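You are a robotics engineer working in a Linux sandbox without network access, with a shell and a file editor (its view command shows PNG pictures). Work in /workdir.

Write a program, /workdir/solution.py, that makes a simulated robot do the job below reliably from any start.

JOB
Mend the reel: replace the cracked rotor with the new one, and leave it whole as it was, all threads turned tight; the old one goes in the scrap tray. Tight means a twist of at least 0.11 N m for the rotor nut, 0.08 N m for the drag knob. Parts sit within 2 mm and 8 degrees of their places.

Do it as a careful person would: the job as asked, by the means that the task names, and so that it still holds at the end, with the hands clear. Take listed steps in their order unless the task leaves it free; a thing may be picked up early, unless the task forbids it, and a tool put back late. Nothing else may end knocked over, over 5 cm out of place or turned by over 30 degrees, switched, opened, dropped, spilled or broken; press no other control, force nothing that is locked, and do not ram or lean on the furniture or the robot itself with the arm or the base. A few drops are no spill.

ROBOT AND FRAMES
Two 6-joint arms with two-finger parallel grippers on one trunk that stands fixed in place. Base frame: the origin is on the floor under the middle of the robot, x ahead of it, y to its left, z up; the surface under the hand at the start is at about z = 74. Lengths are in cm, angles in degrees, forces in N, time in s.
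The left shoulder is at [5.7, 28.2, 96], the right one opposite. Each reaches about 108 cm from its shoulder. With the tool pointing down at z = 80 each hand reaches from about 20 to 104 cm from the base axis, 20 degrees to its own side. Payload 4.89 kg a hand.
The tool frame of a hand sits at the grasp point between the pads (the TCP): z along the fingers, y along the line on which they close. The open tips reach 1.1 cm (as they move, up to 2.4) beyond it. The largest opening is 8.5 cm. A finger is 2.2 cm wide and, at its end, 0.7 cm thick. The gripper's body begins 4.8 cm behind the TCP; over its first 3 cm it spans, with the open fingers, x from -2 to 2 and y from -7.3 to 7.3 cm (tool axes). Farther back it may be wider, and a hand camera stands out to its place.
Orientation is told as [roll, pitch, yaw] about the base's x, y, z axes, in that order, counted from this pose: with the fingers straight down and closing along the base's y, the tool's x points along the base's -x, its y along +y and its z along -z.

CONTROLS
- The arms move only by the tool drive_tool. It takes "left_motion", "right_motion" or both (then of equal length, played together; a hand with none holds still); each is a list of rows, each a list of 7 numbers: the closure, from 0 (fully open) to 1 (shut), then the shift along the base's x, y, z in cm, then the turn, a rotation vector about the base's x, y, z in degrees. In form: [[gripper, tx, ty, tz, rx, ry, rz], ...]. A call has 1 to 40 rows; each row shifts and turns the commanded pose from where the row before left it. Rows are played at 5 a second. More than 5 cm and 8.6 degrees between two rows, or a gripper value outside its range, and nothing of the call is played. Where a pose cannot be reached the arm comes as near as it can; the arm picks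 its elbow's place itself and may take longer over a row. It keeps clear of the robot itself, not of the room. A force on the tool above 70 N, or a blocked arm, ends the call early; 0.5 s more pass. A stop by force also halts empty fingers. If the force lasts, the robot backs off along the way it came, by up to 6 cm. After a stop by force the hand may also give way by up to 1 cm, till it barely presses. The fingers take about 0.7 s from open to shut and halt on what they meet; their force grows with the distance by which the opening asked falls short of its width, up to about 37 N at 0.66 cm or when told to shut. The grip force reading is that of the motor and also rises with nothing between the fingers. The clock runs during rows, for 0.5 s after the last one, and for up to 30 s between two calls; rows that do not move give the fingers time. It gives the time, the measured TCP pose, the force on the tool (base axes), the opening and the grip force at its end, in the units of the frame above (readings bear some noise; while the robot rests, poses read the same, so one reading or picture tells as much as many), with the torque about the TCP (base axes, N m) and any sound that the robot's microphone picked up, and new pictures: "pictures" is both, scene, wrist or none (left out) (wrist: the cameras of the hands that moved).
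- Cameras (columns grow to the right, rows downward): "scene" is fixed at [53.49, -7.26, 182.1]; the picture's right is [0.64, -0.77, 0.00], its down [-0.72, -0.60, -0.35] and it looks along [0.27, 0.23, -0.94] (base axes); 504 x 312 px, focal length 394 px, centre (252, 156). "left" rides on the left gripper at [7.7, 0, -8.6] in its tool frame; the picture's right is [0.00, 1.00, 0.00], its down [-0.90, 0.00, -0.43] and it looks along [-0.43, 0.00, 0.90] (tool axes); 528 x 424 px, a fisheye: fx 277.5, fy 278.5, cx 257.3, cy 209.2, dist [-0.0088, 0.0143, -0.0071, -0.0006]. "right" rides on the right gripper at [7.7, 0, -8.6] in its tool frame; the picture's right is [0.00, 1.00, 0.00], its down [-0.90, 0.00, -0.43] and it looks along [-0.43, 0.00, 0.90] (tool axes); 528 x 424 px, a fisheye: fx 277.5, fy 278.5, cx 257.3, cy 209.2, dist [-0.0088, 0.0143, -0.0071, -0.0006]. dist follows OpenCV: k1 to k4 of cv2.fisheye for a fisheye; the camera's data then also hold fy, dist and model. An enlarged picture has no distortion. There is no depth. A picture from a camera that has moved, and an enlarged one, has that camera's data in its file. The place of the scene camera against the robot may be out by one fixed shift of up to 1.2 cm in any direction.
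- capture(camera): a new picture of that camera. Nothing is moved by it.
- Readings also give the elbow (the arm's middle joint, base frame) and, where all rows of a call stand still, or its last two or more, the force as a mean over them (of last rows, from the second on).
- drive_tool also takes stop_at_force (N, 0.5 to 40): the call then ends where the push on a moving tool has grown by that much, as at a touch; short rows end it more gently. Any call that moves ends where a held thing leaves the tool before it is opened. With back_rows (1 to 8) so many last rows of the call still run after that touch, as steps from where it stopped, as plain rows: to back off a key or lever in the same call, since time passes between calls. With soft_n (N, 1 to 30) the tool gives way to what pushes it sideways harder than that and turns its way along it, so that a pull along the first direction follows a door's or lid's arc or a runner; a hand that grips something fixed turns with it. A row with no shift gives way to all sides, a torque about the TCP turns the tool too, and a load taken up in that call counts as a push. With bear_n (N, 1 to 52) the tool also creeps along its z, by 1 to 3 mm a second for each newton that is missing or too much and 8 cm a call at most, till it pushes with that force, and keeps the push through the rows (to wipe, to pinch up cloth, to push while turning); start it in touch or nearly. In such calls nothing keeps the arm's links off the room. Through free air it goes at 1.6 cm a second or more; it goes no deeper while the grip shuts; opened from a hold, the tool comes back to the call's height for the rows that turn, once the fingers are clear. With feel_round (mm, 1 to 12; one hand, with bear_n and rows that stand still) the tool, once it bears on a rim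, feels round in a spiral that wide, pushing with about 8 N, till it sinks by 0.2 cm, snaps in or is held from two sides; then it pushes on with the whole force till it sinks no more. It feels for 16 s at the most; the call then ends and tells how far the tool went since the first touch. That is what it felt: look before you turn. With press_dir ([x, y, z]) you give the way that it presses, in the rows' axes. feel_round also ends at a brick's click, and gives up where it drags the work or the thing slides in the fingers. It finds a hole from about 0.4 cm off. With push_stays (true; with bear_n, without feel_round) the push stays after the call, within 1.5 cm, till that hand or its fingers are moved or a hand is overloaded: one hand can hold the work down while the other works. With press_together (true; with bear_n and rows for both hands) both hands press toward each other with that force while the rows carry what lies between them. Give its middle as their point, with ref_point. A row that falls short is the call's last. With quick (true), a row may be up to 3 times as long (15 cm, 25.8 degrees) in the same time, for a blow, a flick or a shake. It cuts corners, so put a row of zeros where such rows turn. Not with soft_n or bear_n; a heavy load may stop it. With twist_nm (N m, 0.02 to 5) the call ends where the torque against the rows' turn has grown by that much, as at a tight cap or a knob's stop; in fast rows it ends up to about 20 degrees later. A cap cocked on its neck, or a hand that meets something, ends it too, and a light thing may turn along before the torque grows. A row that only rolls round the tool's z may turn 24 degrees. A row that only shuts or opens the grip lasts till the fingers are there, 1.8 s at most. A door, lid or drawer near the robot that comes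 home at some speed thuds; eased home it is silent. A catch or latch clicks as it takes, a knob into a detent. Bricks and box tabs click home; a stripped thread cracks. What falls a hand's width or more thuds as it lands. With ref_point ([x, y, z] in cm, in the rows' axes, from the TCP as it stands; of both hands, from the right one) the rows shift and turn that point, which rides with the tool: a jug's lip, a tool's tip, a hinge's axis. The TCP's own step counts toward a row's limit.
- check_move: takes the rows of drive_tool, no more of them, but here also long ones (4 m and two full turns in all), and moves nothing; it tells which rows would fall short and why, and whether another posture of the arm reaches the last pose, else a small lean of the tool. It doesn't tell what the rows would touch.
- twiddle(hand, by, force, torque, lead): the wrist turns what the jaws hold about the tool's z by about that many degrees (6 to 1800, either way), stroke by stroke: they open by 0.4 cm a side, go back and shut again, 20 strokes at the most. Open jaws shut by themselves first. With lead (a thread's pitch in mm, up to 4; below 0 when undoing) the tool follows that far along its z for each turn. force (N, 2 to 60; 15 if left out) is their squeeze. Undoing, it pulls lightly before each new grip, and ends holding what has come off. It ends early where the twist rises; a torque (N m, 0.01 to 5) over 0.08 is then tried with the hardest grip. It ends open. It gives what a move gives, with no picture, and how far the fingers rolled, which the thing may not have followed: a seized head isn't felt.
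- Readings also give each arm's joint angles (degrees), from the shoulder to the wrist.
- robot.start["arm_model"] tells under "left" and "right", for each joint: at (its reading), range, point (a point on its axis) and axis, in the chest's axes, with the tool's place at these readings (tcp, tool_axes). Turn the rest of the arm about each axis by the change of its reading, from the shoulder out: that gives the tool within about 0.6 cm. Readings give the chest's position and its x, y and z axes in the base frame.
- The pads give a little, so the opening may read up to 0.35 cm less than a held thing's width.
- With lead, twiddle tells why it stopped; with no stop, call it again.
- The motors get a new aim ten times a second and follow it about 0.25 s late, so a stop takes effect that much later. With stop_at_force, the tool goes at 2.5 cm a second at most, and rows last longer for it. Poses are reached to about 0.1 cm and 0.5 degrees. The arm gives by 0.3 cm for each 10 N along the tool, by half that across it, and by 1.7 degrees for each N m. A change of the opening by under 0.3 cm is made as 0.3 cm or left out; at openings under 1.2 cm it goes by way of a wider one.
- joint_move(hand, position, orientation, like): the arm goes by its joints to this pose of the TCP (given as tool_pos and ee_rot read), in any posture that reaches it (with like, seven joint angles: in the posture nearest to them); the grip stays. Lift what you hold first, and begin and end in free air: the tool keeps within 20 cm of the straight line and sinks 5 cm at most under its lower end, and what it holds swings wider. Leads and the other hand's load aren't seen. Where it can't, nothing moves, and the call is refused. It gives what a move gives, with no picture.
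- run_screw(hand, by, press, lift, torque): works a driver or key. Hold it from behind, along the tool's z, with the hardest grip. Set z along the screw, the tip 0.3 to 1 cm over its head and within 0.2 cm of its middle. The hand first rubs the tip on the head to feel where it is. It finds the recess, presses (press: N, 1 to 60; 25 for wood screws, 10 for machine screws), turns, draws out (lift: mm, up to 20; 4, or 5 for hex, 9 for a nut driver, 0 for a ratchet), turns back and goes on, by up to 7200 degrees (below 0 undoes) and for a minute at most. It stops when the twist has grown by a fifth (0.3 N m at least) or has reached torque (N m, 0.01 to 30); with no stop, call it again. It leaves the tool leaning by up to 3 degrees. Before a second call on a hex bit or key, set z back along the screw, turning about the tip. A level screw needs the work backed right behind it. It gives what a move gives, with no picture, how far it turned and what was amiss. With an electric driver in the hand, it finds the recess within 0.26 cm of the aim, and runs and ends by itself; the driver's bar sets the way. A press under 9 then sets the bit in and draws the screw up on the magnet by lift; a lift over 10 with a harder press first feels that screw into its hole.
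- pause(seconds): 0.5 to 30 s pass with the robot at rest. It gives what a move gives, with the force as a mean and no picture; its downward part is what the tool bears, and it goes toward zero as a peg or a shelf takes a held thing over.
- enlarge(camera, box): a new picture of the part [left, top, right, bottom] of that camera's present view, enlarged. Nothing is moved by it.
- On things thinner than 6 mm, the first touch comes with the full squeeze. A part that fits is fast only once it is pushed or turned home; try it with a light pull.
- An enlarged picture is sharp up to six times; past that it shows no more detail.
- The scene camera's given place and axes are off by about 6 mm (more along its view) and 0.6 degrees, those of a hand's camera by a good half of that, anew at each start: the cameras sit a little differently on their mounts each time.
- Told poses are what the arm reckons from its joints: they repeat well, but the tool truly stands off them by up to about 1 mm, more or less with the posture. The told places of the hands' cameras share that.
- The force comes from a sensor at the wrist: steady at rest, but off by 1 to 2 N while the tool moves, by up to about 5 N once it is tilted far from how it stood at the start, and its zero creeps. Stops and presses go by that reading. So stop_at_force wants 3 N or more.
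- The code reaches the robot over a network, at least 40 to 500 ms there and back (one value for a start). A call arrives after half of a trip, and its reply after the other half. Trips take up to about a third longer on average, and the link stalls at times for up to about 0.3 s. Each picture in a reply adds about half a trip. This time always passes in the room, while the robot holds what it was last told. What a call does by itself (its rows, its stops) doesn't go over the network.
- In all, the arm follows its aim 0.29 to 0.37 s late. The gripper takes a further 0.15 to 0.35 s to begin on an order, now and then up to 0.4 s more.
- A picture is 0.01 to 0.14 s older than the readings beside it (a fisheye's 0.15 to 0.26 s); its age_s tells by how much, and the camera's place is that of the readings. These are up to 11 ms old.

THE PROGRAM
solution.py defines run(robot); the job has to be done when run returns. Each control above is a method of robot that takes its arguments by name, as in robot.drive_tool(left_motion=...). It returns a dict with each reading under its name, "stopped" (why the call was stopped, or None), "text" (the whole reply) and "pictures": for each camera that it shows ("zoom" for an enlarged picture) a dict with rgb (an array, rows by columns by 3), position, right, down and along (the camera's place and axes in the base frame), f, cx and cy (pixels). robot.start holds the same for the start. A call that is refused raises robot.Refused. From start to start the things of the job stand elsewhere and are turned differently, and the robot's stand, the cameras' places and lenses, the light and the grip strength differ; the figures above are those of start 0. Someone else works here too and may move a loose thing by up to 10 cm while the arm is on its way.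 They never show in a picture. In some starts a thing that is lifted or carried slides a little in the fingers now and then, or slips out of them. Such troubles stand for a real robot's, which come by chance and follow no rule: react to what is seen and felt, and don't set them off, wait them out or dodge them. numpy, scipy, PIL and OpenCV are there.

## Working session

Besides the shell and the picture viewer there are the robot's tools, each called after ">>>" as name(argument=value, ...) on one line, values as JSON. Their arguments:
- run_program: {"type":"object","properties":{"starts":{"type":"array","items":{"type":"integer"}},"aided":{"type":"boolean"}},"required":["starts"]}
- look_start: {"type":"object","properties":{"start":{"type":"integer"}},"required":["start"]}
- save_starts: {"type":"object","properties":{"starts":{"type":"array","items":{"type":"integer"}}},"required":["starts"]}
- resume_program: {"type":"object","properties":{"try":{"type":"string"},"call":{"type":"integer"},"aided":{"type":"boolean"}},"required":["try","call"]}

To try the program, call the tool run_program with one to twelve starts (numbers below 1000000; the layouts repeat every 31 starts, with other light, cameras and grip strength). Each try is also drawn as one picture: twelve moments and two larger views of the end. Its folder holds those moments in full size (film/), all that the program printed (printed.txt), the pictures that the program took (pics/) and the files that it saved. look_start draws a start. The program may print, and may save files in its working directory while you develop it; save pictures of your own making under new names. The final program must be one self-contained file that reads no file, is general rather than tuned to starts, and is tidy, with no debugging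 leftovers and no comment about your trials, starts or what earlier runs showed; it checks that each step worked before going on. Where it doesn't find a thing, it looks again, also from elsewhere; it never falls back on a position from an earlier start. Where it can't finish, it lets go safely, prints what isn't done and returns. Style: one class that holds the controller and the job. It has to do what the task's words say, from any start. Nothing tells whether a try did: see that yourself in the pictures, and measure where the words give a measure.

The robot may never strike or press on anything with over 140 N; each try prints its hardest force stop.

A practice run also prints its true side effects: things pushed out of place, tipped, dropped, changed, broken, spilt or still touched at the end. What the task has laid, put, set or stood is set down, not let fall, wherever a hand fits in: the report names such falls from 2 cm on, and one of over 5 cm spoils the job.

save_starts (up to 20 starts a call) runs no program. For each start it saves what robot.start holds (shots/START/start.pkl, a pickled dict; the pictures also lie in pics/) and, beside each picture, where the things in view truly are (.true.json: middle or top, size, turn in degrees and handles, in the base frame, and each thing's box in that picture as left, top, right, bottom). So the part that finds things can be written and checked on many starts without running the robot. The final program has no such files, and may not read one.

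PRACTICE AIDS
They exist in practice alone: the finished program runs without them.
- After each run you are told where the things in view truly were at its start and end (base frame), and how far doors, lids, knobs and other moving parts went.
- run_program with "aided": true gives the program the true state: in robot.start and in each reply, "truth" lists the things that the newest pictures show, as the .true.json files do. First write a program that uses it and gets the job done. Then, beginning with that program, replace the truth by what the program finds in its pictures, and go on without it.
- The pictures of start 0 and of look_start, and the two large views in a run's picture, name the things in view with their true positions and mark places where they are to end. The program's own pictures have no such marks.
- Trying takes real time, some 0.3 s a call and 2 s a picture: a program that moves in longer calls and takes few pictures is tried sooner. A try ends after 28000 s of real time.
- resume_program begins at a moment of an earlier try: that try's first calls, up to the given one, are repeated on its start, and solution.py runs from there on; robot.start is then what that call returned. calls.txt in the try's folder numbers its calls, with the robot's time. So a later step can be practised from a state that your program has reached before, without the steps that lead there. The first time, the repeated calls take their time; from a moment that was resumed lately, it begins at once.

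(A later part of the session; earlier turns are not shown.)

```bash
cd /workdir; ls dev runs | head -120; wc -l dev/reel.py; sed -n 1,420p dev/reel.py
```

```text
dev:
__pycache__
bak
col0.py
common.py
e1.py
e2.py
e3.py
e4.py
e5.py
e6.py
e7.py
e8.py
fit0.py
fit1.py
fr.py
lay.py
lg.sh
m.png
m2.png
mk.sh
mkdata.py
mont.py
poses.pkl
pv.py
reel.py
samples.pkl
scenes0.png
scenes1.png
sv.py
t1.py
t2.py
t3.py
t4.py
t5.py
t6.py
t7.py
t8.py
tf.py
tp.py
tr.py
vis.py
wrap.py
x1.py
x2.py
x3.py
x4.py

runs:
002_start1
003_start1
004_start1
005_start1
006_start1
007_start1
008_start1
009_start1
010_start0
010_start3
010_start4
010_start8
011_start1
011_start3
012_start5
012_start8
013_start0
013_start4
013_start8
014_start31
014_start32
014_start33
014_start34
014_start35
014_start37
014_start39
014_start40
014_start41
014_start42
014_start43
014_start44
015_start31
015_start32
015_start33
015_start34
015_start35
015_start36
015_start37
015_start38
015_start39
015_start40
015_start41
015_start42
016_start0
1197 dev/reel.py
"""Replaces the cracked rotor of a fishing reel that stands upright in a jig.

The drag knob, spool, spacer, click wheel and rotor nut come off and are laid
aside, the cracked rotor goes in the scrap tray, and the reel is built up again
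on the new rotor. Things are found by their edges in the hand cameras' pictures.
A part that slips from the fingers is looked for and, if need be, stood up again.
Lengths are in cm, angles in degrees, forces in N and torques in N m.
"""
from types import SimpleNamespace

import cv2
import numpy as np
from scipy.optimize import least_squares
from scipy.spatial import KDTree
from scipy.spatial.transform import Rotation

# The parts.
#   seat: height of the foot over the table when on the reel
#   radius: of all that belongs to the part
#   width, grip, opening: where it is gripped from above, the TCP's height over the foot, the fingers' gap round it
#   mouth: height of the bore's lower end
#   torque: to which its thread is turned
#   rims: radius, height and half the arc that a camera above sees of each round edge
#   profile, wires: radius and height along the outline of its round body, and its other edges
#   belts: lowest and highest level and width of each band by which it can be gripped from any side
#   rests: tilt and spin in which it can lie
#   steady: the tilt from which it still falls back on its foot
#   bore: a ring's inner radius, where the chamfer is twice as wide below as on top
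ROTOR_ARMS = [((-0.75, y, 0.4), (-0.75, y, 5.4), (-0.4, y, 6.2), (0.4, y, 6.2), (0.75, y, 5.4), (0.75, y, 0.4),
               (-0.75, y, 0.4)) for y in (-3.9, -3.2, 3.2, 3.9)]
ROTOR_BAIL = [(0.33 + 4.6 * np.cos(a), 4.2 * np.sin(a), 5.3 + 0.2 * np.cos(a)) for a in np.linspace(-1.5, 1.5, 25)]
KNOB_BAR = [((-1.45, y, 1.4), (-1.45, y, 2.35), (1.45, y, 2.35), (1.45, y, 1.4)) for y in (-0.33, 0.33)]
ROTOR = dict(
    seat=9.2, height=6.25, radius=5.3, width=4.2, grip=5.6, opening=5.4, mouth=0.0, torque=0.0,
    rims=((2.1, 3.85, 180), (1.96, 4.0, 180), (0.58, 4.0, 180)),
    profile=((0.58, 0), (2.6, 0), (2.6, 0.85), (2.1, 1.32), (2.08, 3.98), (0.58, 4)), wires=(*ROTOR_ARMS, ROTOR_BAIL),
    belts=((0.05, 0.85, 5.2), (1.5, 3.85, 4.2)), steady=40, bore=None,
    rests=((0, 0), (68, 31), (68, -31), (97, 166), (97, -166), (87, 90), (87, -90), (175, 180)))
RING = dict(mouth=0.0, wires=(), rests=((0, 0), (90, 0)), steady=58)
PARTS = {
    "drag knob": dict(
        colour="black", seat=18.5, height=2.4, radius=1.9, width=3.8, grip=2.4, opening=5.0, mouth=0.0, torque=0.2,
        rims=((1.78, 1.4, 180), (1.9, 1.2, 70), (1.9, 0.03, 70)),
        profile=((0.45, 0), (1.88, 0), (1.88, 1.25), (1.75, 1.4), (0.4, 1.4)), wires=KNOB_BAR,
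        belts=((0.05, 1.2, 3.8),), steady=64, bore=None,
        rests=((0, 0), (90, 0), (90, 45), (90, 90), (90, 135), (107, 0), (143, 90), (180, 0))),
    "spool": dict(
        colour="gold", seat=12.1, height=6.25, radius=2.8, width=5.45, grip=6.1, opening=7.0, mouth=4.4, torque=0.0,
        rims=((2.75, 6.17, 180), (2.68, 6.25, 180), (0.34, 6.25, 180), (2.75, 6.0, 70)),
        profile=((2.4, 0), (2.65, 0), (2.65, 1.7), (2.33, 2.3), (2.33, 6), (2.75, 6), (2.75, 6.22), (0.34, 6.25)),
        wires=(), belts=((0.1, 1.7, 5.3), (2.5, 5.8, 4.7), (6.0, 6.25, 5.5)), steady=36, bore=None,
        rests=((0, 0), (90, 0), (180, 0))),
    "spool spacer": dict(
        RING, colour="red", seat=15.45, height=1.02, radius=0.8, width=1.6, grip=2.62, opening=3.0, torque=0.0,
        rims=((0.8, 0.96, 180), (0.74, 1.02, 180), (0.41, 1.02, 180), (0.35, 0.96, 180), (0.8, 0.05, 70)),
        profile=((0.42, 0), (0.79, 0), (0.79, 1.02), (0.42, 1.02)), belts=((0.05, 0.97, 1.6),), bore=0.35),
    "click wheel": dict(
        RING, colour="steel", seat=14.5, height=0.95, radius=1.2, width=2.3, grip=2.52, opening=3.5, torque=0.0,
        rims=((1.13, 0.95, 180), (0.41, 0.95, 180), (0.35, 0.89, 180)),
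        profile=((0.42, 0), (1.15, 0), (1.15, 0.95), (0.42, 0.95)), belts=((0.02, 0.93, 2.3),), bore=0.35),
    "rotor nut": dict(
        RING, colour="gold", seat=13.2, height=1.0, radius=1.25, width=2.4, grip=2.55, opening=3.4, torque=0.25,
        rims=((1.2, 1.0, 180), (0.6, 1.0, 180), (0.54, 0.94, 180)),
        profile=((0.6, 0), (1.22, 0), (1.22, 1), (0.6, 1)), belts=((0.03, 0.97, 2.45),), bore=0.54),
    "cracked rotor": dict(ROTOR, colour="grey"),
    "new rotor": dict(ROTOR, colour="black"),
}
# The spool with the knob on it, by which the whole reel is found.
REEL_TOP = dict(name="reel", radius=2.8, height=8.8, colour="gold",
                rims=((2.75, 6.17, 180), (2.68, 6.25, 180), (2.75, 6.0, 70), (1.78, 7.8, 180), (1.9, 6.43, 70)))
# The jig as upright cylinders: place toward the bail and to its left, radius, lowest and highest level.
JIG = ((0, 0, 0.5, 0, 19.4), (0, 0, 3.2, 3, 9.2), (-5, 0, 1.5, 0, 8.2), (-8.9, 0, 1.4, 0, 12.6),
       (0, -4, 1.2, 4, 7), (3, -5, 1.2, 2, 5.5), (5, -7.6, 2.4, 1, 4),
       (-0.5, 0, 4.8, 0, 0.6), (-6, 0, 5, 0, 0.6), (2.7, 3.7, 1.3, 0, 1.1), (2.7, -3.7, 1.3, 0, 1.1))
# The hand's body and camera as balls, with the fingers down and no yaw: place from the TCP, radius.
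HAND = ((0, 2, 6.8, 2), (0, -2, 6.8, 2), (0, 0, 9.5, 4), (0, 0, 14, 4.3), (0, 0, 19, 4.5), (0, 0, 24.2, 6),
        (-4.5, 0, 10, 2.5), (-7.7, 0, 8.6, 2.4))
# The camera's view of what lies between the fingers, in the same way.
SIGHT = ((-2, 0, 0.5, 0.5), (-3, 0, 3.5, 0.8), (-4.5, 0, 3.5, 0.5))

TABLE = 74.0            # rough height of the table; measured by touch before the work
SHAFT_TIP = 19.4        # over the table
THREAD_LENGTH = 0.6
LEAD = 0.1 / 360        # of both threads, for each degree
TRAY_SIDE, TRAY_FLOOR, TRAY_HEIGHT = 14.0, 0.4, 3.0
FULL_OPENING = 8.5
FINGERTIP = 2.35        # how far the shut fingers reach beyond the TCP
PAD_WIDTH, PAD_LENGTH = 2.2, 3.7
PITCHES = np.arange(-45.0, 55.0, 3.0)       # at which the camera and the wrist stay off the table
WRIST_LIMIT = 165.0
BACK_OF_TABLE = 94.0    # where the leaflet stands
GOOD_MATCH, FAIR_MATCH = 0.31, 0.22
TRIES = 8

SIDES = {"left": 1, "right": -1}
PARKING = (48, 46, 36)                                          # x, y to the hand's side, height
LOOKOUTS = ((68, 25, 36, -15), (64, 2, 34, -15), (58, 38, 30, -10), (52, 10, 30, 0))    # the same and pitch
CELL = 0.25
GRID = np.stack(np.meshgrid(np.arange(38, 100, CELL), np.arange(-58, 58, CELL), indexing="ij"), -1)
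UP = np.array([0.0, 0.0, 1.0])


class ReelRepair:
    """Drives the robot, one hand at a time, through the whole repair."""

    def __init__(self, robot):
        self.robot = robot
        self.state = robot.start
        self.parts = [SimpleNamespace(name=name, place=None, heading=0.0, home=0.0, up=UP, on_reel=False,
                                      skin=self.skin(shape["profile"], shape["wires"]), **shape)
                      for name, shape in PARTS.items()]
        *self.stack, self.old_rotor, self.new_rotor = self.parts
        self.table = TABLE
        self.axis = self.tray = self.worker = self.held = self.hold = self.wood = None
        self.bare = np.zeros(GRID.shape[:2], bool)
        self.rows = []
        self.aim, self.opening, self.camera, self.camera_error = {}, {}, {}, {}
        for self.hand in SIDES:
            self.aim[self.hand] = self.pose()
            self.opening[self.hand] = FULL_OPENING
            self.camera[self.hand] = self.carried(robot.start["pictures"][self.hand], *self.tool_frame(inverse=True))
            self.map_table(robot.start["pictures"][self.hand])

    # ---- Geometry ----

    @staticmethod
    def rotation(angles):
        return Rotation.from_euler("xyz", angles, degrees=True)

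    @staticmethod
    def wrapped(angle):
        return (angle + 180) % 360 - 180

    @staticmethod
    def distance(points, point):
        """Distance as seen from above."""
        return np.linalg.norm(np.asarray(points)[..., :2] - np.asarray(point)[..., :2], axis=-1)

    @staticmethod
    def carried(picture, shift, turn):
        """The picture with its camera turned and shifted."""
        axes = {key: turn @ picture[key] for key in ("right", "down", "along")}
        return dict(picture, position=shift + turn @ picture["position"], **axes)

    @staticmethod
    def project(picture, points):
        """Columns and rows at which the points show."""
        rays = points - picture["position"]
        x, y, z = rays @ picture["right"], rays @ picture["down"], rays @ picture["along"]
        if picture.get("model") == "fisheye":
            radius = np.hypot(x, y) + 1e-9
            angle = np.arctan2(radius, z)
            scale = angle * np.polyval([*picture["dist"][::-1], 1], angle ** 2) / radius
        else:
            scale = 1 / z
        return np.stack([picture["cx"] + picture["f"] * scale * x,
                         picture["cy"] + picture.get("fy", picture["f"]) * scale * y], -1)

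    @staticmethod
    def skin(profile, wires):
        """Points on a part with the direction of the edge, the normals of its two faces and whether it is smooth."""
        profile = np.array(profile, float)
        slopes = np.diff(profile, axis=0)
        normals = slopes[:, ::-1] * (1, -1) / np.linalg.norm(slopes, axis=1, keepdims=True)
        section = [((r, 0, h), (0, 1, 0), (a[0], 0, a[1]), (b[0], 0, b[1]))
                   for (r, h), a, b in zip(profile, [normals[0], *normals], [*normals, normals[-1]])]
        corners = len(section)
        for start, slope, (out, up) in zip(profile, slopes, normals):
            if slope[1] > 0.8:
                section += [((r, 0, h), (-up, 0, out), (out, 0, up), (out, 0, up))
                            for r, h in np.linspace(start, start + slope, int(2 * slope[1]) + 3)[1:-1]]
        turns = Rotation.from_rotvec(np.outer(np.arange(0, 360, 15), UP), degrees=True).as_matrix()
        samples = list(np.einsum("tij,skj->stki", turns, section).reshape(-1, 4, 3))
        smooth = [index >= corners * len(turns) for index in range(len(samples))]
        for wire in map(np.array, wires):
            for start, slope in zip(wire, np.diff(wire, axis=0)):
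                length = np.linalg.norm(slope)
                for point in np.linspace(start, start + slope, max(int(2 * length), 1) + 2)[1:-1]:
                    samples.append((point, slope / length, UP, -UP))
                    smooth.append(False)
        points, tangents, *normals = np.moveaxis(np.array(samples), 1, 0)
        return SimpleNamespace(points=points, tangents=tangents, normals=np.array(normals), smooth=np.array(smooth))

    @staticmethod
    def fingertip(opening):
        """How far the fingers reach beyond the TCP at this opening."""
        return np.sqrt(5.7 ** 2 - (opening / 2 - 0.63) ** 2) - 3.3

    def hand_balls(self, *openings):
        """The hand as balls, like HAND, with its fingers at all of these openings."""
        balls = list(HAND)
        for opening, side in ((opening, side) for opening in openings for side in (-1, 1)):
            inner, tip = opening / 2, -self.fingertip(opening)
            balls += [(x, side * (inner + 0.35), tip + z, 0.35) for x in (-0.75, 0, 0.75) for z in (0.35, 1.3, 2.3, 3.3)]
            balls += [(x, side * (inner + y), tip, 0) for x in (-PAD_WIDTH / 2, PAD_WIDTH / 2) for y in (0, 0.7)]
            balls += [(x, side * (inner + 1.35), tip + 4.9, 1.2) for x in (-0.6, 0.6)]
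            balls += [(0, side * max(inner + 1.05, 4.3), 6.8, 2)]
        return np.array(balls, float)

    def backed(self, pose, distance):
        """The pose drawn back along the fingers."""
        return np.r_[pose[:3] + self.rotation(pose[3:]).apply(distance * UP), pose[3:]]

    # ---- Readings ----

    def read(self, name):
        return np.array(self.state[f"{self.hand}_{name}"], float)

    def wrist(self):
        """Angle of the last joint, counted anticlockwise from above."""
        return SIDES[self.hand] * self.read("joint angles")[6]

    def pose(self):
        """Position, roll, pitch and yaw of the tool; the yaw runs on with the wrist."""
        roll, pitch, yaw = self.read("ee_rot")
        return np.array([*self.read("tool_pos"), roll, pitch, self.wrist() + self.wrapped(yaw - self.wrist())])

    def tool_frame(self, inverse=False):
        pose = self.pose()
        axes = self.rotation(pose[3:]).as_matrix() @ np.diag([-1.0, 1.0, -1.0])
        return (-axes.T @ pose[:3], axes.T) if inverse else (pose[:3], axes)

    def grips(self, width):
        return abs(self.read("width") - width) < 0.4

    def holds(self):
        return self.held is not None and self.grips(self.hold.width)

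    def shoulder(self, hand):
        return np.add(self.robot.start["chest position"], self.robot.start["arm_model"][hand]["point"][0])

    def spare_reach(self, hand, xy, z):
        """How much farther the hand could reach at this height with its fingers down."""
        shoulder = self.shoulder(hand)
        return 88.4 - 0.225 * (z - shoulder[2]) - self.distance(xy, shoulder)

    # ---- Motion ----

    def rows_to(self, start, goal, step, turn):
        """The rows of a straight move from one pose to another."""
        change = goal - start
        count = int(max(np.linalg.norm(change[:3]) / step, np.linalg.norm(change[3:]) / turn)) + 1
        attitudes = self.rotation(np.linspace(start[3:], goal[3:], count + 1))
        closure = 1 - self.opening[self.hand] / FULL_OPENING
        return [np.r_[closure, change[:3] / count, rotation_vector].round(5).tolist()
                for rotation_vector in (attitudes[1:] * attitudes[:-1].inv()).as_rotvec(degrees=True)]

    def reaches(self, poses):
        """Whether the arm can go through these poses in turn."""
        poses = [self.aim[self.hand], *poses]
        rows = [row for start, goal in zip(poses, poses[1:]) for row in self.rows_to(start, goal, 100, 60)]
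        return "fall short" not in self.robot.check_move(**{f"{self.hand}_motion": rows})["text"]

    def plan(self, xy=None, z=None, yaw=None, lean=(0.0, 0.0), opening=None, step=4.5, turn=8.0):
        """Queues the rows of a straight move; one with a new xy also sets the tool's roll and pitch."""
        start = self.aim[self.hand]
        goal = start.copy()
        if xy is not None:
            goal[:2], goal[3:5] = xy[:2], lean
        goal[2] = start[2] if z is None else z
        goal[5] = start[5] if yaw is None else yaw
        if opening is not None:
            self.opening[self.hand] = opening
        self.rows += self.rows_to(start, goal, step, turn)
        self.aim[self.hand] = goal

    def plan_roll(self, angle, lead=0.0, turn=23.8):
        aim = self.aim[self.hand]
        self.plan(z=aim[2] + lead * angle, yaw=aim[5] + angle, turn=turn)

    def play(self, rest=0, **options):
        """Plays the queued rows and then some still ones; False if that ended early or fell short."""
        for _ in range(rest):
            self.plan()
        rows, self.rows = self.rows, []
        for first in range(0, len(rows), 40):
            self.state = self.robot.drive_tool(**{f"{self.hand}_motion": rows[first:first + 40]}, **options)
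            if self.state["stopped"]:
                break
        pose, aim = self.pose(), self.aim[self.hand]
        askew = (self.rotation(pose[3:]) * self.rotation(aim[3:]).inv()).magnitude()
        if self.state["stopped"] or np.linalg.norm(pose[:3] - aim[:3]) > 1.0 or np.degrees(askew) > 6.0:
            self.aim[self.hand] = pose
            return False
        return True

    def move(self, rest=0, **goal):
        self.plan(**goal)
        return self.play(rest)

    def feel(self, z, force=4.0):
        """Goes straight up or down with care; True if the hand met something on the way."""
        self.aim[self.hand][2] = self.pose()[2]
        self.plan(z=z, step=0.5)
        return not self.play(stop_at_force=force)

    def creep(self, pose, force=4.0):
        """Goes straight to the pose with care; False if the hand met something on the way."""
        self.aim[self.hand] = self.pose()
        self.plan(pose, pose[2], pose[5], pose[3:5], step=0.5, turn=2.0)
        return self.play(stop_at_force=force)

    def hover(self, xy, z):
        """Comes to rest with the measured TCP right over xy."""
        if not self.move(xy=xy, z=z + 0.3, step=3.0):
            return False
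        self.aim[self.hand][:3] = self.pose()[:3]
        return self.move(xy=xy, z=z, rest=1)

    def cruise_height(self, xy):
        """The TCP's height for a free passage: over the loose parts, and over the reel when near it."""
        hang = self.hold.hang if self.held else FINGERTIP
        high = self.table + max(SHAFT_TIP + 0.8 + hang, 24.0)
        low = self.table + (8.0 + hang if self.held else 16.0)
        return high if self.axis is None else np.interp(self.distance(xy, self.axis), (14, 24), (high, low))

    def travel(self, xy, yaw=0.0, z=0.0, pitch=0.0, opening=None):
        """Rises and crosses over to xy, ending at z or at the cruise height, whichever is higher."""
        height = self.cruise_height(self.aim[self.hand])
        if self.aim[self.hand][2] < height - 0.2 and not self.move(z=height):
            return False
        start = self.aim[self.hand]
        if abs(yaw - start[5]) > 45 and abs(start[4]) < 1 and self.distance(start, self.axis) > 14:
            self.plan_roll(yaw - start[5])
            start = self.aim[self.hand]
        goal = np.array([xy[0], xy[1], max(z, self.cruise_height(xy)), 0.0, pitch, yaw])
        if np.abs(goal - start).max() < 0.3 and opening in (None, self.opening[self.hand]):
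            return self.play()
        count = int(max(np.linalg.norm(goal[:3] - start[:3]) / 3.5, abs(yaw - start[5]) / 7.5)) + 1
        for pose in np.linspace(start, goal, count + 1)[1:]:
            self.plan(pose[:2], max(pose[2], self.cruise_height(pose)), pose[5], (0.0, pose[4]), opening)
        return self.play(rest=1)

    def park(self):
        x, y, height = PARKING
        self.travel((x, SIDES[self.hand] * y), z=self.table + height)

    def use(self, hand):
        """Changes hands; the idle one gets out of the way."""
        if hand != self.hand:
            self.park()
            self.hand = hand

    # ---- Pictures ----

    def corrected(self, picture):
        """The picture with the measured error of the camera's mount taken out."""
        error = self.camera_error.get(self.hand, np.zeros(6))
        axes = self.tool_frame()[1]
        turn = Rotation.from_rotvec(axes @ error[3:], degrees=True).as_matrix()
        return self.carried(picture, picture["position"] + axes @ error[:3] - turn @ picture["position"], turn)

    def close_up(self, point, radius):
        """An enlarged picture of what lies within the radius of the point."""
        camera = self.corrected(self.carried(self.camera[self.hand], *self.tool_frame()))
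        size = np.array(camera["rgb"].shape[1::-1])
        half = np.clip(camera["f"] * radius / np.linalg.norm(point - camera["position"]), 44, 170)
        centre = np.clip(self.project(camera, point), half, size - half)
        box = np.r_[centre - half, centre + half].astype(int).tolist()
        return self.corrected(self.robot.enlarge(camera=self.hand, box=box)["pictures"]["zoom"])

    def scan(self):
        """A wide picture; with an empty hand it also renews the map of the bare table."""
        picture = self.corrected(self.robot.capture(camera=self.hand)["pictures"][self.hand])
        if not self.held:
            self.map_table(picture)
        return picture

    def map_table(self, picture):
        colours = self.colours(picture, self.table)
        wood = cv2.morphologyEx(colours["wood"].astype(np.uint8), cv2.MORPH_CLOSE, np.ones((5, 5), np.uint8))
        self.bare[colours["seen"]] = wood[colours["seen"]]

    def tints(self, rgb):
        """Masks of the colours that things have, judged against the table's wood."""
        levels = np.log((rgb + 4.0) / (self.wood + 4.0))
        red, blue, light = levels[..., 0] - levels[..., 1], levels[..., 2] - levels[..., 1], levels[..., 1]
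        cool = blue - red > 0.11
        brown = ~cool & (red < 0.15) & (blue > -0.2) & (light < 0.7)
        wood = brown & (light > -0.9)
        return dict(wood=wood, brown=brown, red=red > 0.4, black=cool & (light < -0.5), grey=cool & (light > -0.6),
                    gold=(blue < -0.3) & (red < 0.4), steel=~wood & (red < 0.1))

    def colours(self, picture, z):
        """Masks over GRID of the colours that a wide picture shows at this height."""
        self.wood = np.median(picture["rgb"][:200, 100:430].reshape(-1, 3), axis=0)
        pixels = self.project(picture, np.dstack([GRID, np.full(GRID.shape[:2], z)]))
        column, row = pixels[..., 0] - picture["cx"], pixels[..., 1] - picture["cy"]
        seen = (np.hypot(column, row) < 1.02 * picture["f"]) & (np.abs(column) < 250) & (row > -200) & (row < 40)
        masks = self.tints(cv2.remap(picture["rgb"], pixels.astype(np.float32), None, cv2.INTER_LINEAR))
        return dict({name: mask & seen for name, mask in masks.items()}, seen=seen)

    # ---- Matching shapes ----

    def match(self, picture, points, tangents, blur, weights=None):
        """How well the picture's edges run along each set of points, from -1 to 1."""
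        middle = points.reshape(-1, 3).mean(axis=0)
        sigma = max(0.8, blur * picture["f"] / np.linalg.norm(middle - picture["position"]))
        image = cv2.GaussianBlur(np.sqrt(picture["rgb"].astype(np.float32) / 255), (0, 0), sigma)
        across, down = (0.31 * sigma * cv2.Sobel(image, -1, *order) for order in ((1, 0), (0, 1)))
        xx, yy, xy = (across * across).sum(2), (down * down).sum(2), (across * down).sum(2)
        strength = np.sqrt(xx + yy) + 1e-6
        field = np.dstack([xx - yy, 2 * xy]) / (strength * (strength + 0.06))[..., None]
        pixels = self.project(picture, points)
        u, v = np.moveaxis(self.project(picture, points + 0.01 * tangents) - pixels, -1, 0)
        edges = cv2.remap(field.astype(np.float32), pixels.astype(np.float32), None, cv2.INTER_LINEAR)
        agreement = (edges[..., 0] * (v * v - u * u) - edges[..., 1] * 2 * u * v) / (u * u + v * v + 1e-12)
        return np.average(agreement, axis=-1, weights=weights)

    @staticmethod
    def rim_points(rims, ray, spacing=7.5):
        """Points and tangents on the rims of an upright part that is seen along the ray."""
        points, tangents = [], []
        for radius, height, arc in rims:
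            angles = np.arctan2(-ray[1], -ray[0]) + np.radians(np.arange(spacing / 2 - arc, arc, spacing))
            points.append(np.c_[radius * np.cos(angles), radius * np.sin(angles), np.full(len(angles), height)])
            tangents.append(np.c_[-np.sin(angles), np.cos(angles), np.zeros(len(angles))])
        return np.vstack(points), np.vstack(tangents)

    @staticmethod
```

```bash
cd /workdir; sed -n 420,840p dev/reel.py
```

```text
    @staticmethod
    def rotor_outline():
        """Points and tangents on the arms and the bail of a rotor whose bail points along x."""
        points, tangents = [], []
        for y in (-3.95, -3.2, 3.2, 3.95):
            corners = np.array([(-0.85, y, 1.5), (-0.85, y, 5.5), (-0.47, y, 6.2),
                                (0.47, y, 6.2), (0.85, y, 5.5), (0.85, y, 1.5)])
            for start, end, count in zip(corners, corners[1:], (8, 3, 4, 3, 8)):
                points.append(np.linspace(start, end, count + 2)[1:-1])
                tangents.append(np.tile((end - start) / np.linalg.norm(end - start), (count, 1)))
        arc = np.linspace(-1.25, 1.25, 40)
        for side in (-0.1, 0.1):
            points.append(np.c_[0.45 + (4.6 + side) * np.cos(arc), (4.2 + side) * np.sin(arc), 5.3 + 0.2 * np.cos(arc)])
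            tangents.append(np.c_[-np.sin(arc), np.cos(arc), np.zeros(len(arc))])
        return np.vstack(points), np.vstack(tangents)

    def fit(self, picture, part, guess, span, depth=0.0, way=None):
        """The foot of an upright part near the guess, and how well its rims match there.

        The foot is sought within span to the sides and within depth along the way, which is
        the line of sight unless given.
        """
        foot, rims = np.array(guess, float), part.rims
        if self.axis is not None and self.distance(guess, self.axis) < 0.5 and guess[2] + rims[0][1] < self.table + 17.5:
            rims = [(radius, height, min(arc, 150 if radius > 0.7 else 75)) for radius, height, arc in rims]
        for step, blur in ((0.1, 0.07), (0.03, 0.035), (0.01, 0.02)):
            ray = foot + part.rims[0][1] * UP - picture["position"]
            line, stride = (ray / ray[2], 4 * step) if way is None else (way, step)
            sideways = step * np.arange(-round(span / step), round(span / step) + 1)
            along = stride * np.arange(-round(depth / stride), round(depth / stride) + 1)
            x, y, z = (values.ravel() for values in np.meshgrid(sideways, sideways, along))
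            feet = foot + np.c_[x, y, np.zeros(len(x))] + np.outer(z, line)
            points, tangents = self.rim_points(rims, ray)
            scores = self.match(picture, feet[:, None] + points, tangents, blur)
            foot = feet[scores.argmax()]
            span, depth = min(span, 1.2 * step), min(depth, 1.2 * stride)
        return foot, scores.max()

    def bail_heading(self, foot, around=0.0, span=180):
        """The direction in which the bail of the rotor at this foot points."""
        picture = self.close_up(foot + 4.5 * UP, 6.0)
        points, tangents = self.rotor_outline()
        for step, blur in ((2.0, 0.09), (0.5, 0.04)):
            headings = around + np.arange(-span, span + step, step)
            turns = Rotation.from_euler("z", headings, degrees=True).inv().as_matrix()
            around, span = headings[self.match(picture, foot + points @ turns, tangents @ turns, blur).argmax()], 3
        return around

    def match_lying(self, picture, part, feet, turns, blur):
        """How well the part in each of these poses explains the picture's edges and covers what isn't wood."""
        skin, axes = part.skin, turns.as_matrix().transpose(0, 2, 1)
        points = feet[:, None] + skin.points @ axes
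        rays = turns.inv().apply(picture["position"] - points.mean(axis=1))
        facing = rays / np.linalg.norm(rays, axis=1, keepdims=True) @ skin.normals.transpose(0, 2, 1)
        shown = np.where(skin.smooth, np.abs(facing[0]) < 0.13, facing.max(axis=0) > 0)
        brown = cv2.blur(self.tints(cv2.blur(picture["rgb"], (4, 4)))["brown"].astype(np.float32), (9, 9))
        pixels = self.project(picture, points).astype(np.float32)
        astray = cv2.remap(brown, pixels, None, cv2.INTER_LINEAR, borderValue=1).mean(axis=1)
        return self.match(picture, points, skin.tangents @ axes, blur, shown) + 0.6 * (0.4 - astray)

    def fit_lying(self, pictures, part, xy):
        """The foot and the turn of a part that lies anyhow near xy, and how well it matches there.

        A crowd of guesses in the part's resting poses is thinned out and shaken, ever more gently.
        """
        random, count = np.random.default_rng(0), 2000
        middle, size, span = part.height / 2 * UP, 0.06 + 0.05 * part.radius, 0.5 + 0.35 * part.radius
        turns = Rotation.from_euler("ZYZ", np.c_[random.uniform(0, 360, count), random.choice(part.rests, count)],
                                    degrees=True)
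        places = np.c_[xy[:2] + random.uniform(-span, span, (count, 2)), np.zeros(count)]
        for shake in np.geomspace(1, 0.1, 16):
            feet = places - turns.apply(middle) * (1, 1, 0)
            feet[:, 2] += self.table - (turns.as_matrix()[:, 2] @ part.skin.points.T).min(axis=1)
            blur = max(size * shake, 0.025)
            scores = np.mean([self.match_lying(picture, part, feet, turns, blur) for picture in pictures], axis=0)
            best = np.argsort(0.08 * places[:, 2] - scores)[:int(250 * shake ** 2)]
            result = feet[best[0]], turns[best[0]], scores[best[0]]
            parents = np.resize(best, int(count * shake ** 0.7))
            noise = shake * random.normal(size=(len(parents), 7))
            noise[:len(best)] = 0
            places = places[parents] + size * noise[:, :3] * (1.2, 1.2, 0.5)
            places[:, 2] = np.clip(places[:, 2], 0, 1)
            turns = (Rotation.from_rotvec(noise[:, 3:6] * (3, 3, 10), degrees=True) * turns[parents]
                     * Rotation.from_rotvec(noise[:, 6:] * 12 * UP, degrees=True))
        return result

    def upside_down(self, pictures, part, foot):
        """Whether a ring that lies flat shows the wide chamfer of its underside."""
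        lead = []
        for picture in pictures:
            centre = self.fit(picture, part, foot, 0.5)[0]
            narrow, wide = (SimpleNamespace(rims=((part.bore + chamfer, part.height, 180),
                                                  (part.bore, part.height - chamfer, 180))) for chamfer in (0.06, 0.12))
            narrow, wide = (self.fit(picture, bore, centre, 0.1)[1] for bore in (narrow, wide))
            if max(narrow, wide) > GOOD_MATCH:
                lead.append(narrow - wide)
        return bool(lead) and np.median(lead) < 0.12

    # ---- Finding things ----

    def look(self, part, guess, span, **freedom):
        """The foot of the part if it stands near the guess, else None."""
        radius, height, _ = part.rims[0]
        picture = self.close_up(guess + height * UP, 1.3 * radius + span + 0.4 * freedom.get("depth", 0.0))
        foot, score = self.fit(picture, part, guess, span, **freedom)
        return foot if score > GOOD_MATCH else None

    def spot(self, picture, part, z):
        """The foot of the part if the wide picture shows it standing at this height, else None."""
        radius, height, _ = part.rims[0]
        size = 2 * int(0.8 * radius / CELL) + 1
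        share = cv2.blur(self.colours(picture, z + height)[part.colour].astype(np.float32), (size, size))
        likely = share > 0.12
        for other in self.parts:
            if other is not part and other.place is not None and not other.on_reel:
                likely &= self.distance(GRID, other.place) > 1.5
        cells = GRID[likely][np.argsort(-share[likely])[:30000]]
        if not len(cells):
            return None
        feet = np.c_[cells, np.full(len(cells), z)]
        points, tangents = self.rim_points([rim for rim in part.rims if rim[2] == 180], UP, spacing=15)
        scores = self.match(picture, feet[:, None] + points, tangents, 0.12)
        for _ in range(3):
            foot = self.look(part, feet[scores.argmax()], 0.6)
            if foot is not None:
                return foot
            scores[self.distance(feet, feet[scores.argmax()]) < 1.5] = -1
        return None

    def spot_tray(self, picture):
        """The middle of the red tray if the wide picture shows enough of it, else None."""
        colours = self.colours(picture, self.table + 1.8)
        red, wood = colours["red"].astype(np.float32), colours["wood"].astype(np.float32)
        x, y = np.meshgrid(*[np.arange(-48, 49) * CELL] * 2)
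        best, middle = 0.25, None
        for angle in np.radians(np.arange(0, 90, 6)):
            out = np.maximum(np.abs(x * np.cos(angle) + y * np.sin(angle)), np.abs(y * np.cos(angle) - x * np.sin(angle)))
            inside = (out < TRAY_SIDE / 2 + 0.2).astype(np.float32)
            around = (out < TRAY_SIDE / 2 + 2.0) - inside
            scores = (cv2.filter2D(red - wood, -1, inside, borderType=cv2.BORDER_CONSTANT)
                      + cv2.filter2D(0.3 * wood - red, -1, around, borderType=cv2.BORDER_CONSTANT)) / inside.sum()
            if scores.max() > best:
                best, middle = scores.max(), GRID.reshape(-1, 2)[scores.argmax()]
        return middle

    def search(self, name, detect):
        """Looks from one lookout after the other, with both hands, till detect finds its thing."""
        for hand in sorted(SIDES, key=lambda hand: hand != self.hand):
            for x, y, height, pitch in LOOKOUTS:
                self.use(hand)
                self.travel((x, SIDES[hand] * y), z=self.table + height, pitch=pitch, opening=FULL_OPENING)
                found = detect(self.scan())
                if found is not None:
                    return found
        raise RuntimeError(f"the {name} can't be found")

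    def suspects(self, picture, part):
        """The places where the wide picture shows most of the part's size and colour that nothing else explains."""
        level = self.table + min(part.height, part.radius) / 2 + 0.3
        colours = self.colours(picture, level)
        thing = cv2.morphologyEx((colours["seen"] & ~colours["brown"]).astype(np.float32), cv2.MORPH_OPEN, np.ones((3, 3), np.uint8))
        size = 0.55 * part.radius / CELL
        near, around, tinted = (cv2.GaussianBlur(mask, (0, 0), sigma) for mask, sigma in
                                ((thing, size), (thing, 2.5 * size), (colours[part.colour] * thing, size)))
        evidence = (near - around + tinted) * (GRID[..., 0] < BACK_OF_TABLE)
        explained = np.zeros(evidence.shape, bool)
        for x, y, radius, bottom, top in self.obstacles(part):
            for z in np.linspace(bottom, top, 5):
                scale = (picture["position"][2] - level) / (picture["position"][2] - z)
                shown = picture["position"][:2] + scale * ((x, y) - picture["position"][:2])
                explained |= self.distance(GRID, shown) < scale * radius + 0.3
        evidence[explained] *= 0.3
        places = []
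        while len(places) < 3 and evidence.max() > 0.08:
            places.append(GRID.reshape(-1, 2)[evidence.argmax()])
            evidence[self.distance(GRID, places[-1]) < part.radius + 2] = 0
        return places

    def examine(self, part, xy):
        """Looks at the place from three sides; the part's foot and its heading, tilt and spin, else None."""
        self.use(self.hand_for(xy))
        stand = np.array(xy[:2])
        while self.spare_reach(self.hand, stand, self.cruise_height(stand)) < 1.5 or stand[0] > BACK_OF_TABLE - 6:
            stand += (self.shoulder(self.hand)[:2] - stand) / self.distance(stand, self.shoulder(self.hand))
        self.travel(stand, opening=FULL_OPENING)
        self.scan()
        pictures = []
        for yaw in (0, 120, -120):
            self.plan_roll(yaw - self.aim[self.hand][5])
            self.play(rest=2)
            pictures.append(self.close_up(np.r_[xy[:2], self.table + part.height / 2], 1.3 * part.radius + 1.8))
        foot, turn, score = self.fit_lying(pictures, part, xy)
        if score < FAIR_MATCH:
            return None
        middle, up = foot + turn.apply(part.height / 2 * UP), turn.apply(UP)
        if abs(up[2]) > 0.95:
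            flat = middle - part.height / 2 * UP
            flat[2] = self.table if flat[2] < self.table + 0.35 else flat[2]
            flipped = self.upside_down(pictures, part, flat) if part.bore else up[2] < 0
            heading = np.degrees(np.arctan2(*turn.apply((1, 0, 0))[1::-1]))
            if part.bore or not flipped:
                return flat + flipped * part.height * UP, np.array([heading, 180.0 * flipped, 0.0])
        if part.bore and up @ part.up < 0:
            foot, turn = 2 * middle - foot, turn * self.rotation([180, 0, 0])
        return foot, turn.as_euler("ZYZ", degrees=True)

    def find(self, part, near=None):
        """Finds how a loose part lies: near a given place, in the hand's view, or else anywhere."""
        dismissed = []

        def detect(picture):
            upright = self.spot(picture, part, self.table)
            for xy in ([] if upright is None else [upright]) + self.suspects(picture, part):
                if all(self.distance(xy, other) > 1.5 for other in dismissed):
                    lie = self.examine(part, xy)
                    if lie is not None:
                        return lie
                    dismissed.append(xy)
            return None

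        part.place, part.on_reel = None, False
        lie = None if near is None else self.examine(part, near)
        if lie is None:
            self.travel(self.pose(), z=self.table + 24, opening=FULL_OPENING)
            lie = detect(self.scan())
        return lie or self.search(part.name, detect)

    def find_on_shaft(self, part):
        """Looks whether the part is on the reel's shaft, and notes at what height."""
        self.travel(self.axis, opening=FULL_OPENING)
        lowest, highest = self.table + part.seat - 0.4, self.table + SHAFT_TIP - part.mouth + 0.2
        foot = self.look(part, np.r_[self.axis, self.table + part.seat], 0.2)
        if foot is None:
            foot = self.look(part, np.r_[self.axis, (lowest + highest) / 2], 0.1, depth=(highest - lowest) / 2, way=UP)
        part.on_reel = foot is not None
        if part.on_reel:
            part.place = np.r_[self.axis, foot[2]]
        return part.on_reel

    def calibrate(self, part, guess):
        """Measures the error of the camera's mount on a part seen from several sides; returns its foot."""
        top = part.rims[0][1] * UP
        lens = self.camera[self.hand]["position"]
        views = []
        for dx, dy, dz, yaw in ((-4, 4, 6, 0), (-4, -4, 2, 0), (0, 0, 0, 0), (0, 0, 0, 120), (0, 0, 0, -120)):
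            xy = guess[:2] + (dx, SIDES[self.hand] * dy)
            self.plan(xy, self.cruise_height(xy) + dz, opening=FULL_OPENING)
            self.plan_roll(yaw - self.aim[self.hand][5])
            self.play(rest=2)
            foot = self.look(part, guess, 1.5, depth=0.8)
            if foot is None:
                return None
            origin, axes = self.tool_frame()
            views.append((origin, axes, axes.T @ (foot + top - origin) - lens))

        def misfit(unknown):
            turn = Rotation.from_rotvec(unknown[3:6], degrees=True)
            terms = [unknown[:6] / 0.35]
            for origin, axes, sight in views:
                miss = axes.T @ (np.r_[unknown[6:], guess[2]] + top - origin) - lens - unknown[:3] - turn.apply(sight)
                along = sight * (miss @ sight) / (sight @ sight)
                terms.append((miss - along) / 0.015 + along / 0.15)
            return np.concatenate(terms)

        solution = least_squares(misfit, np.r_[np.zeros(6), guess[:2]])
        if np.abs(solution.fun).max() > 8:
            return None
        self.camera_error[self.hand] = solution.x[:6]
        return np.r_[solution.x[6:], guess[2]]

    # ---- Room ----

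    def obstacles(self, but):
        """Rows of x, y, radius, bottom and top of the jig, the tray and every known part but one."""
        turn = self.rotation([0, 0, self.old_rotor.home]).as_matrix()[:2, :2]
        cylinders = [(*(self.axis + turn @ (x, y)), radius, self.table + bottom, self.table + top)
                     for x, y, radius, bottom, top in JIG]
        cylinders += [(*part.place[:2], part.radius, part.place[2], part.place[2] + part.height)
                      for part in self.parts if part is not but and part.place is not None]
        if but.place is None or self.distance(but.place, self.tray) > TRAY_SIDE / 2 + 3:
            cylinders.append((*self.tray, 0.6 * TRAY_SIDE, self.table, self.table + TRAY_HEIGHT))
        return np.array(cylinders)

    def clearance(self, part, poses, balls):
        """How far the balls and the wrist stay, in each of these poses, from all but the part and the table."""
        poses = np.array(poses)
        axes = self.rotation(poses[:, 3:]).as_matrix()
        wrist = poses[:, :3] + 24.2 * axes[..., 2]
        outward = np.cross(UP, wrist - self.shoulder(self.hand))
        outward /= np.linalg.norm(outward, axis=1, keepdims=True)
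        inward = np.cross(axes[..., 2], outward)
        knuckle = wrist + 10 * inward / np.linalg.norm(inward, axis=1, keepdims=True)
        centres = np.hstack([poses[:, None, :3] + balls[:, :3] @ axes.transpose(0, 2, 1),
                             np.stack([knuckle, knuckle + 13 * SIDES[self.hand] * outward], axis=1)])
        radii, obstacles = np.r_[balls[:, 3], 6.5, 6.5], self.obstacles(part)
        aside = self.distance(centres[:, :, None], obstacles) - obstacles[:, 2]
        apart = np.maximum(centres[..., 2:] - obstacles[:, 4], obstacles[:, 3] - centres[..., 2:])
        gaps = np.hypot(np.maximum(aside, 0), np.maximum(apart, 0)).min(axis=2)
        gaps = np.minimum(gaps, BACK_OF_TABLE + 0.25 * (centres[..., 2] - self.table) - centres[..., 0])
        return (gaps - radii).min(axis=1)

    def free_spot(self, part, hands):
        """The bare place nearest to the reel's front that leaves these hands room to grip the part."""
        room = CELL * cv2.distanceTransform(np.pad(self.bare, 1).astype(np.uint8), cv2.DIST_L2, 5)[1:-1, 1:-1] + 1.5
        for x, y, radius, *_ in self.obstacles(part):
            room = np.minimum(room, self.distance(GRID, (x, y)) - radius)
        cost = self.distance(GRID, self.axis - (20, 0)) + 10 * np.maximum(part.radius + 6.5 - room, 0)
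        cost += 10 * np.maximum(19 - self.distance(GRID, self.axis), 0) + 10 * np.maximum(GRID[..., 0] - self.axis[0] + 4, 0)
        for hand in hands:
            cost += 10 * np.maximum(6 - self.spare_reach(hand, GRID, self.cruise_height(GRID)), 0)
        return GRID.reshape(-1, 2)[cost.argmin()]

    def grasp_yaw(self, part):
        """The tool's yaw that keeps the fingers off a rotor's arms and the hand off its surroundings, else None."""
        yaws = np.arange(-124.0, 125.0, 2.0)
        askew = np.abs(self.wrapped(2 * (yaws + 90 - part.heading))) / 2 * self.is_rotor(part)
        costs = np.where(askew > 24, np.inf, askew + 0.1 * np.abs(yaws))
        if not part.on_reel:
            room, view = np.full((2, len(yaws)), np.inf)
            for rise in (0, 2, 5, 8, 12):
                poses = [(*(part.place + (part.grip + rise) * UP), 0, 0, yaw) for yaw in yaws]
                room = np.minimum(room, self.clearance(part, poses, self.hand_balls(part.opening)))
                view = np.minimum(view, self.clearance(part, poses, np.array(SIGHT)))
            costs += np.where(np.minimum(room, view) < 0.05, np.inf, 40 * np.maximum(1.5 - room, 0))
        return yaws[costs.argmin()] if np.isfinite(costs.min()) else None

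    def is_rotor(self, part):
        return part is self.old_rotor or part is self.new_rotor

    # ---- Threads ----

    def regrip(self, part, wrist, raised):
        """Lets go of the part, which is so far above its seat, rolls the wrist to this angle and grips again."""
        self.plan(opening=part.opening)
        self.plan(self.axis, self.table + part.seat + np.clip(raised, 0, THREAD_LENGTH) + part.grip)
        self.plan_roll(wrist - self.wrist())
        self.plan(opening=0.0)
        done = self.play()
        self.aim[self.hand][2] = self.pose()[2]
        return done and self.grips(part.width)

    def unscrew(self, part):
        """Turns the gripped part stroke by stroke till a light pull lifts it."""
        raised = part.place[2] - self.table - part.seat
        for _ in range(12):
            if not self.regrip(part, -WRIST_LIMIT, raised):
                return False
            self.plan_roll(2 * WRIST_LIMIT, LEAD)
            raised += 2 * WRIST_LIMIT * LEAD
            self.plan(z=self.aim[self.hand][2] + 0.25)
            self.play(rest=3)
            light = self.read("wrist_force")[2] - self.hold.force > -2.0
            if light and not self.feel(self.pose()[2] + 1.0, force=8):
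                return True
        return False

    def screw_on(self, part):
        """Turns the part down its thread: briskly, then slowly, and in small steps till it takes its torque."""
        turned, small_steps, twists = 0.0, 0, []
        self.move(z=self.aim[self.hand][2] - 0.1)
        while turned < 12 * 360:
            if self.wrist() < 8 - WRIST_LIMIT and not self.regrip(part, WRIST_LIMIT, THREAD_LENGTH - turned * LEAD):
                return False
            before, slack = self.wrist(), 0.9 * THREAD_LENGTH / LEAD - turned
            if small_steps:
                self.plan_roll(-2.5, LEAD)
                free = self.play()
            elif slack > 30:
                self.plan_roll(-min(WRIST_LIMIT + before, slack), LEAD)
                free = self.play(twist_nm=0.15)
            else:
                self.plan_roll(-min(WRIST_LIMIT + before, 195), LEAD, turn=5.0)
                free = self.play(twist_nm=0.08)
            turned += max(before - self.wrist(), 2.5)
            twists.append(self.read("moment")[2] - self.hold.twist)
            if small_steps and (twists[-1] > part.torque or min(twists[-20:]) > 0.6 * part.torque):
                return True
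            small_steps = 4 if twists[-1] > 0.06 or not free else max(small_steps - 1, 0)
        return False

    # ---- Handling ----

    def held_foot(self):
        origin, axes = self.tool_frame()
        return origin + axes @ self.hold.offset

    def approach(self, part):
        """Brings the open hand close over a loose part and measures it anew; False if it is gone or hemmed in."""
        self.travel(part.place, opening=FULL_OPENING)
        self.scan()
        foot = self.look(part, part.place, 1.5)
        if foot is not None and self.hand not in self.camera_error:
            foot = self.calibrate(part, foot)
        if foot is None:
            return False
        part.place = foot
        if self.is_rotor(part):
            part.heading = self.bail_heading(foot)
        yaw = self.grasp_yaw(part)
        if yaw is None:
            return False
        self.plan(foot, opening=part.opening)
        self.plan_roll(yaw - self.aim[self.hand][5])
        self.play()
        height = foot[2] + part.grip + 5
        if self.distance(foot, self.axis) < 18 and self.feel(height):
            return False
        self.move(z=height, rest=2)
        foot = self.look(part, part.place, 0.6)
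        part.place = part.place if foot is None else foot
        return foot is not None

    def take(self, part):
        """Grips the part, on the reel or on the table, and lifts it clear."""
        if part.on_reel:
            self.travel(self.axis, opening=FULL_OPENING)
            self.scan()
            self.plan(opening=part.opening)
            self.plan_roll(self.grasp_yaw(part) - self.aim[self.hand][5])
        elif not self.approach(part):
            return False
```

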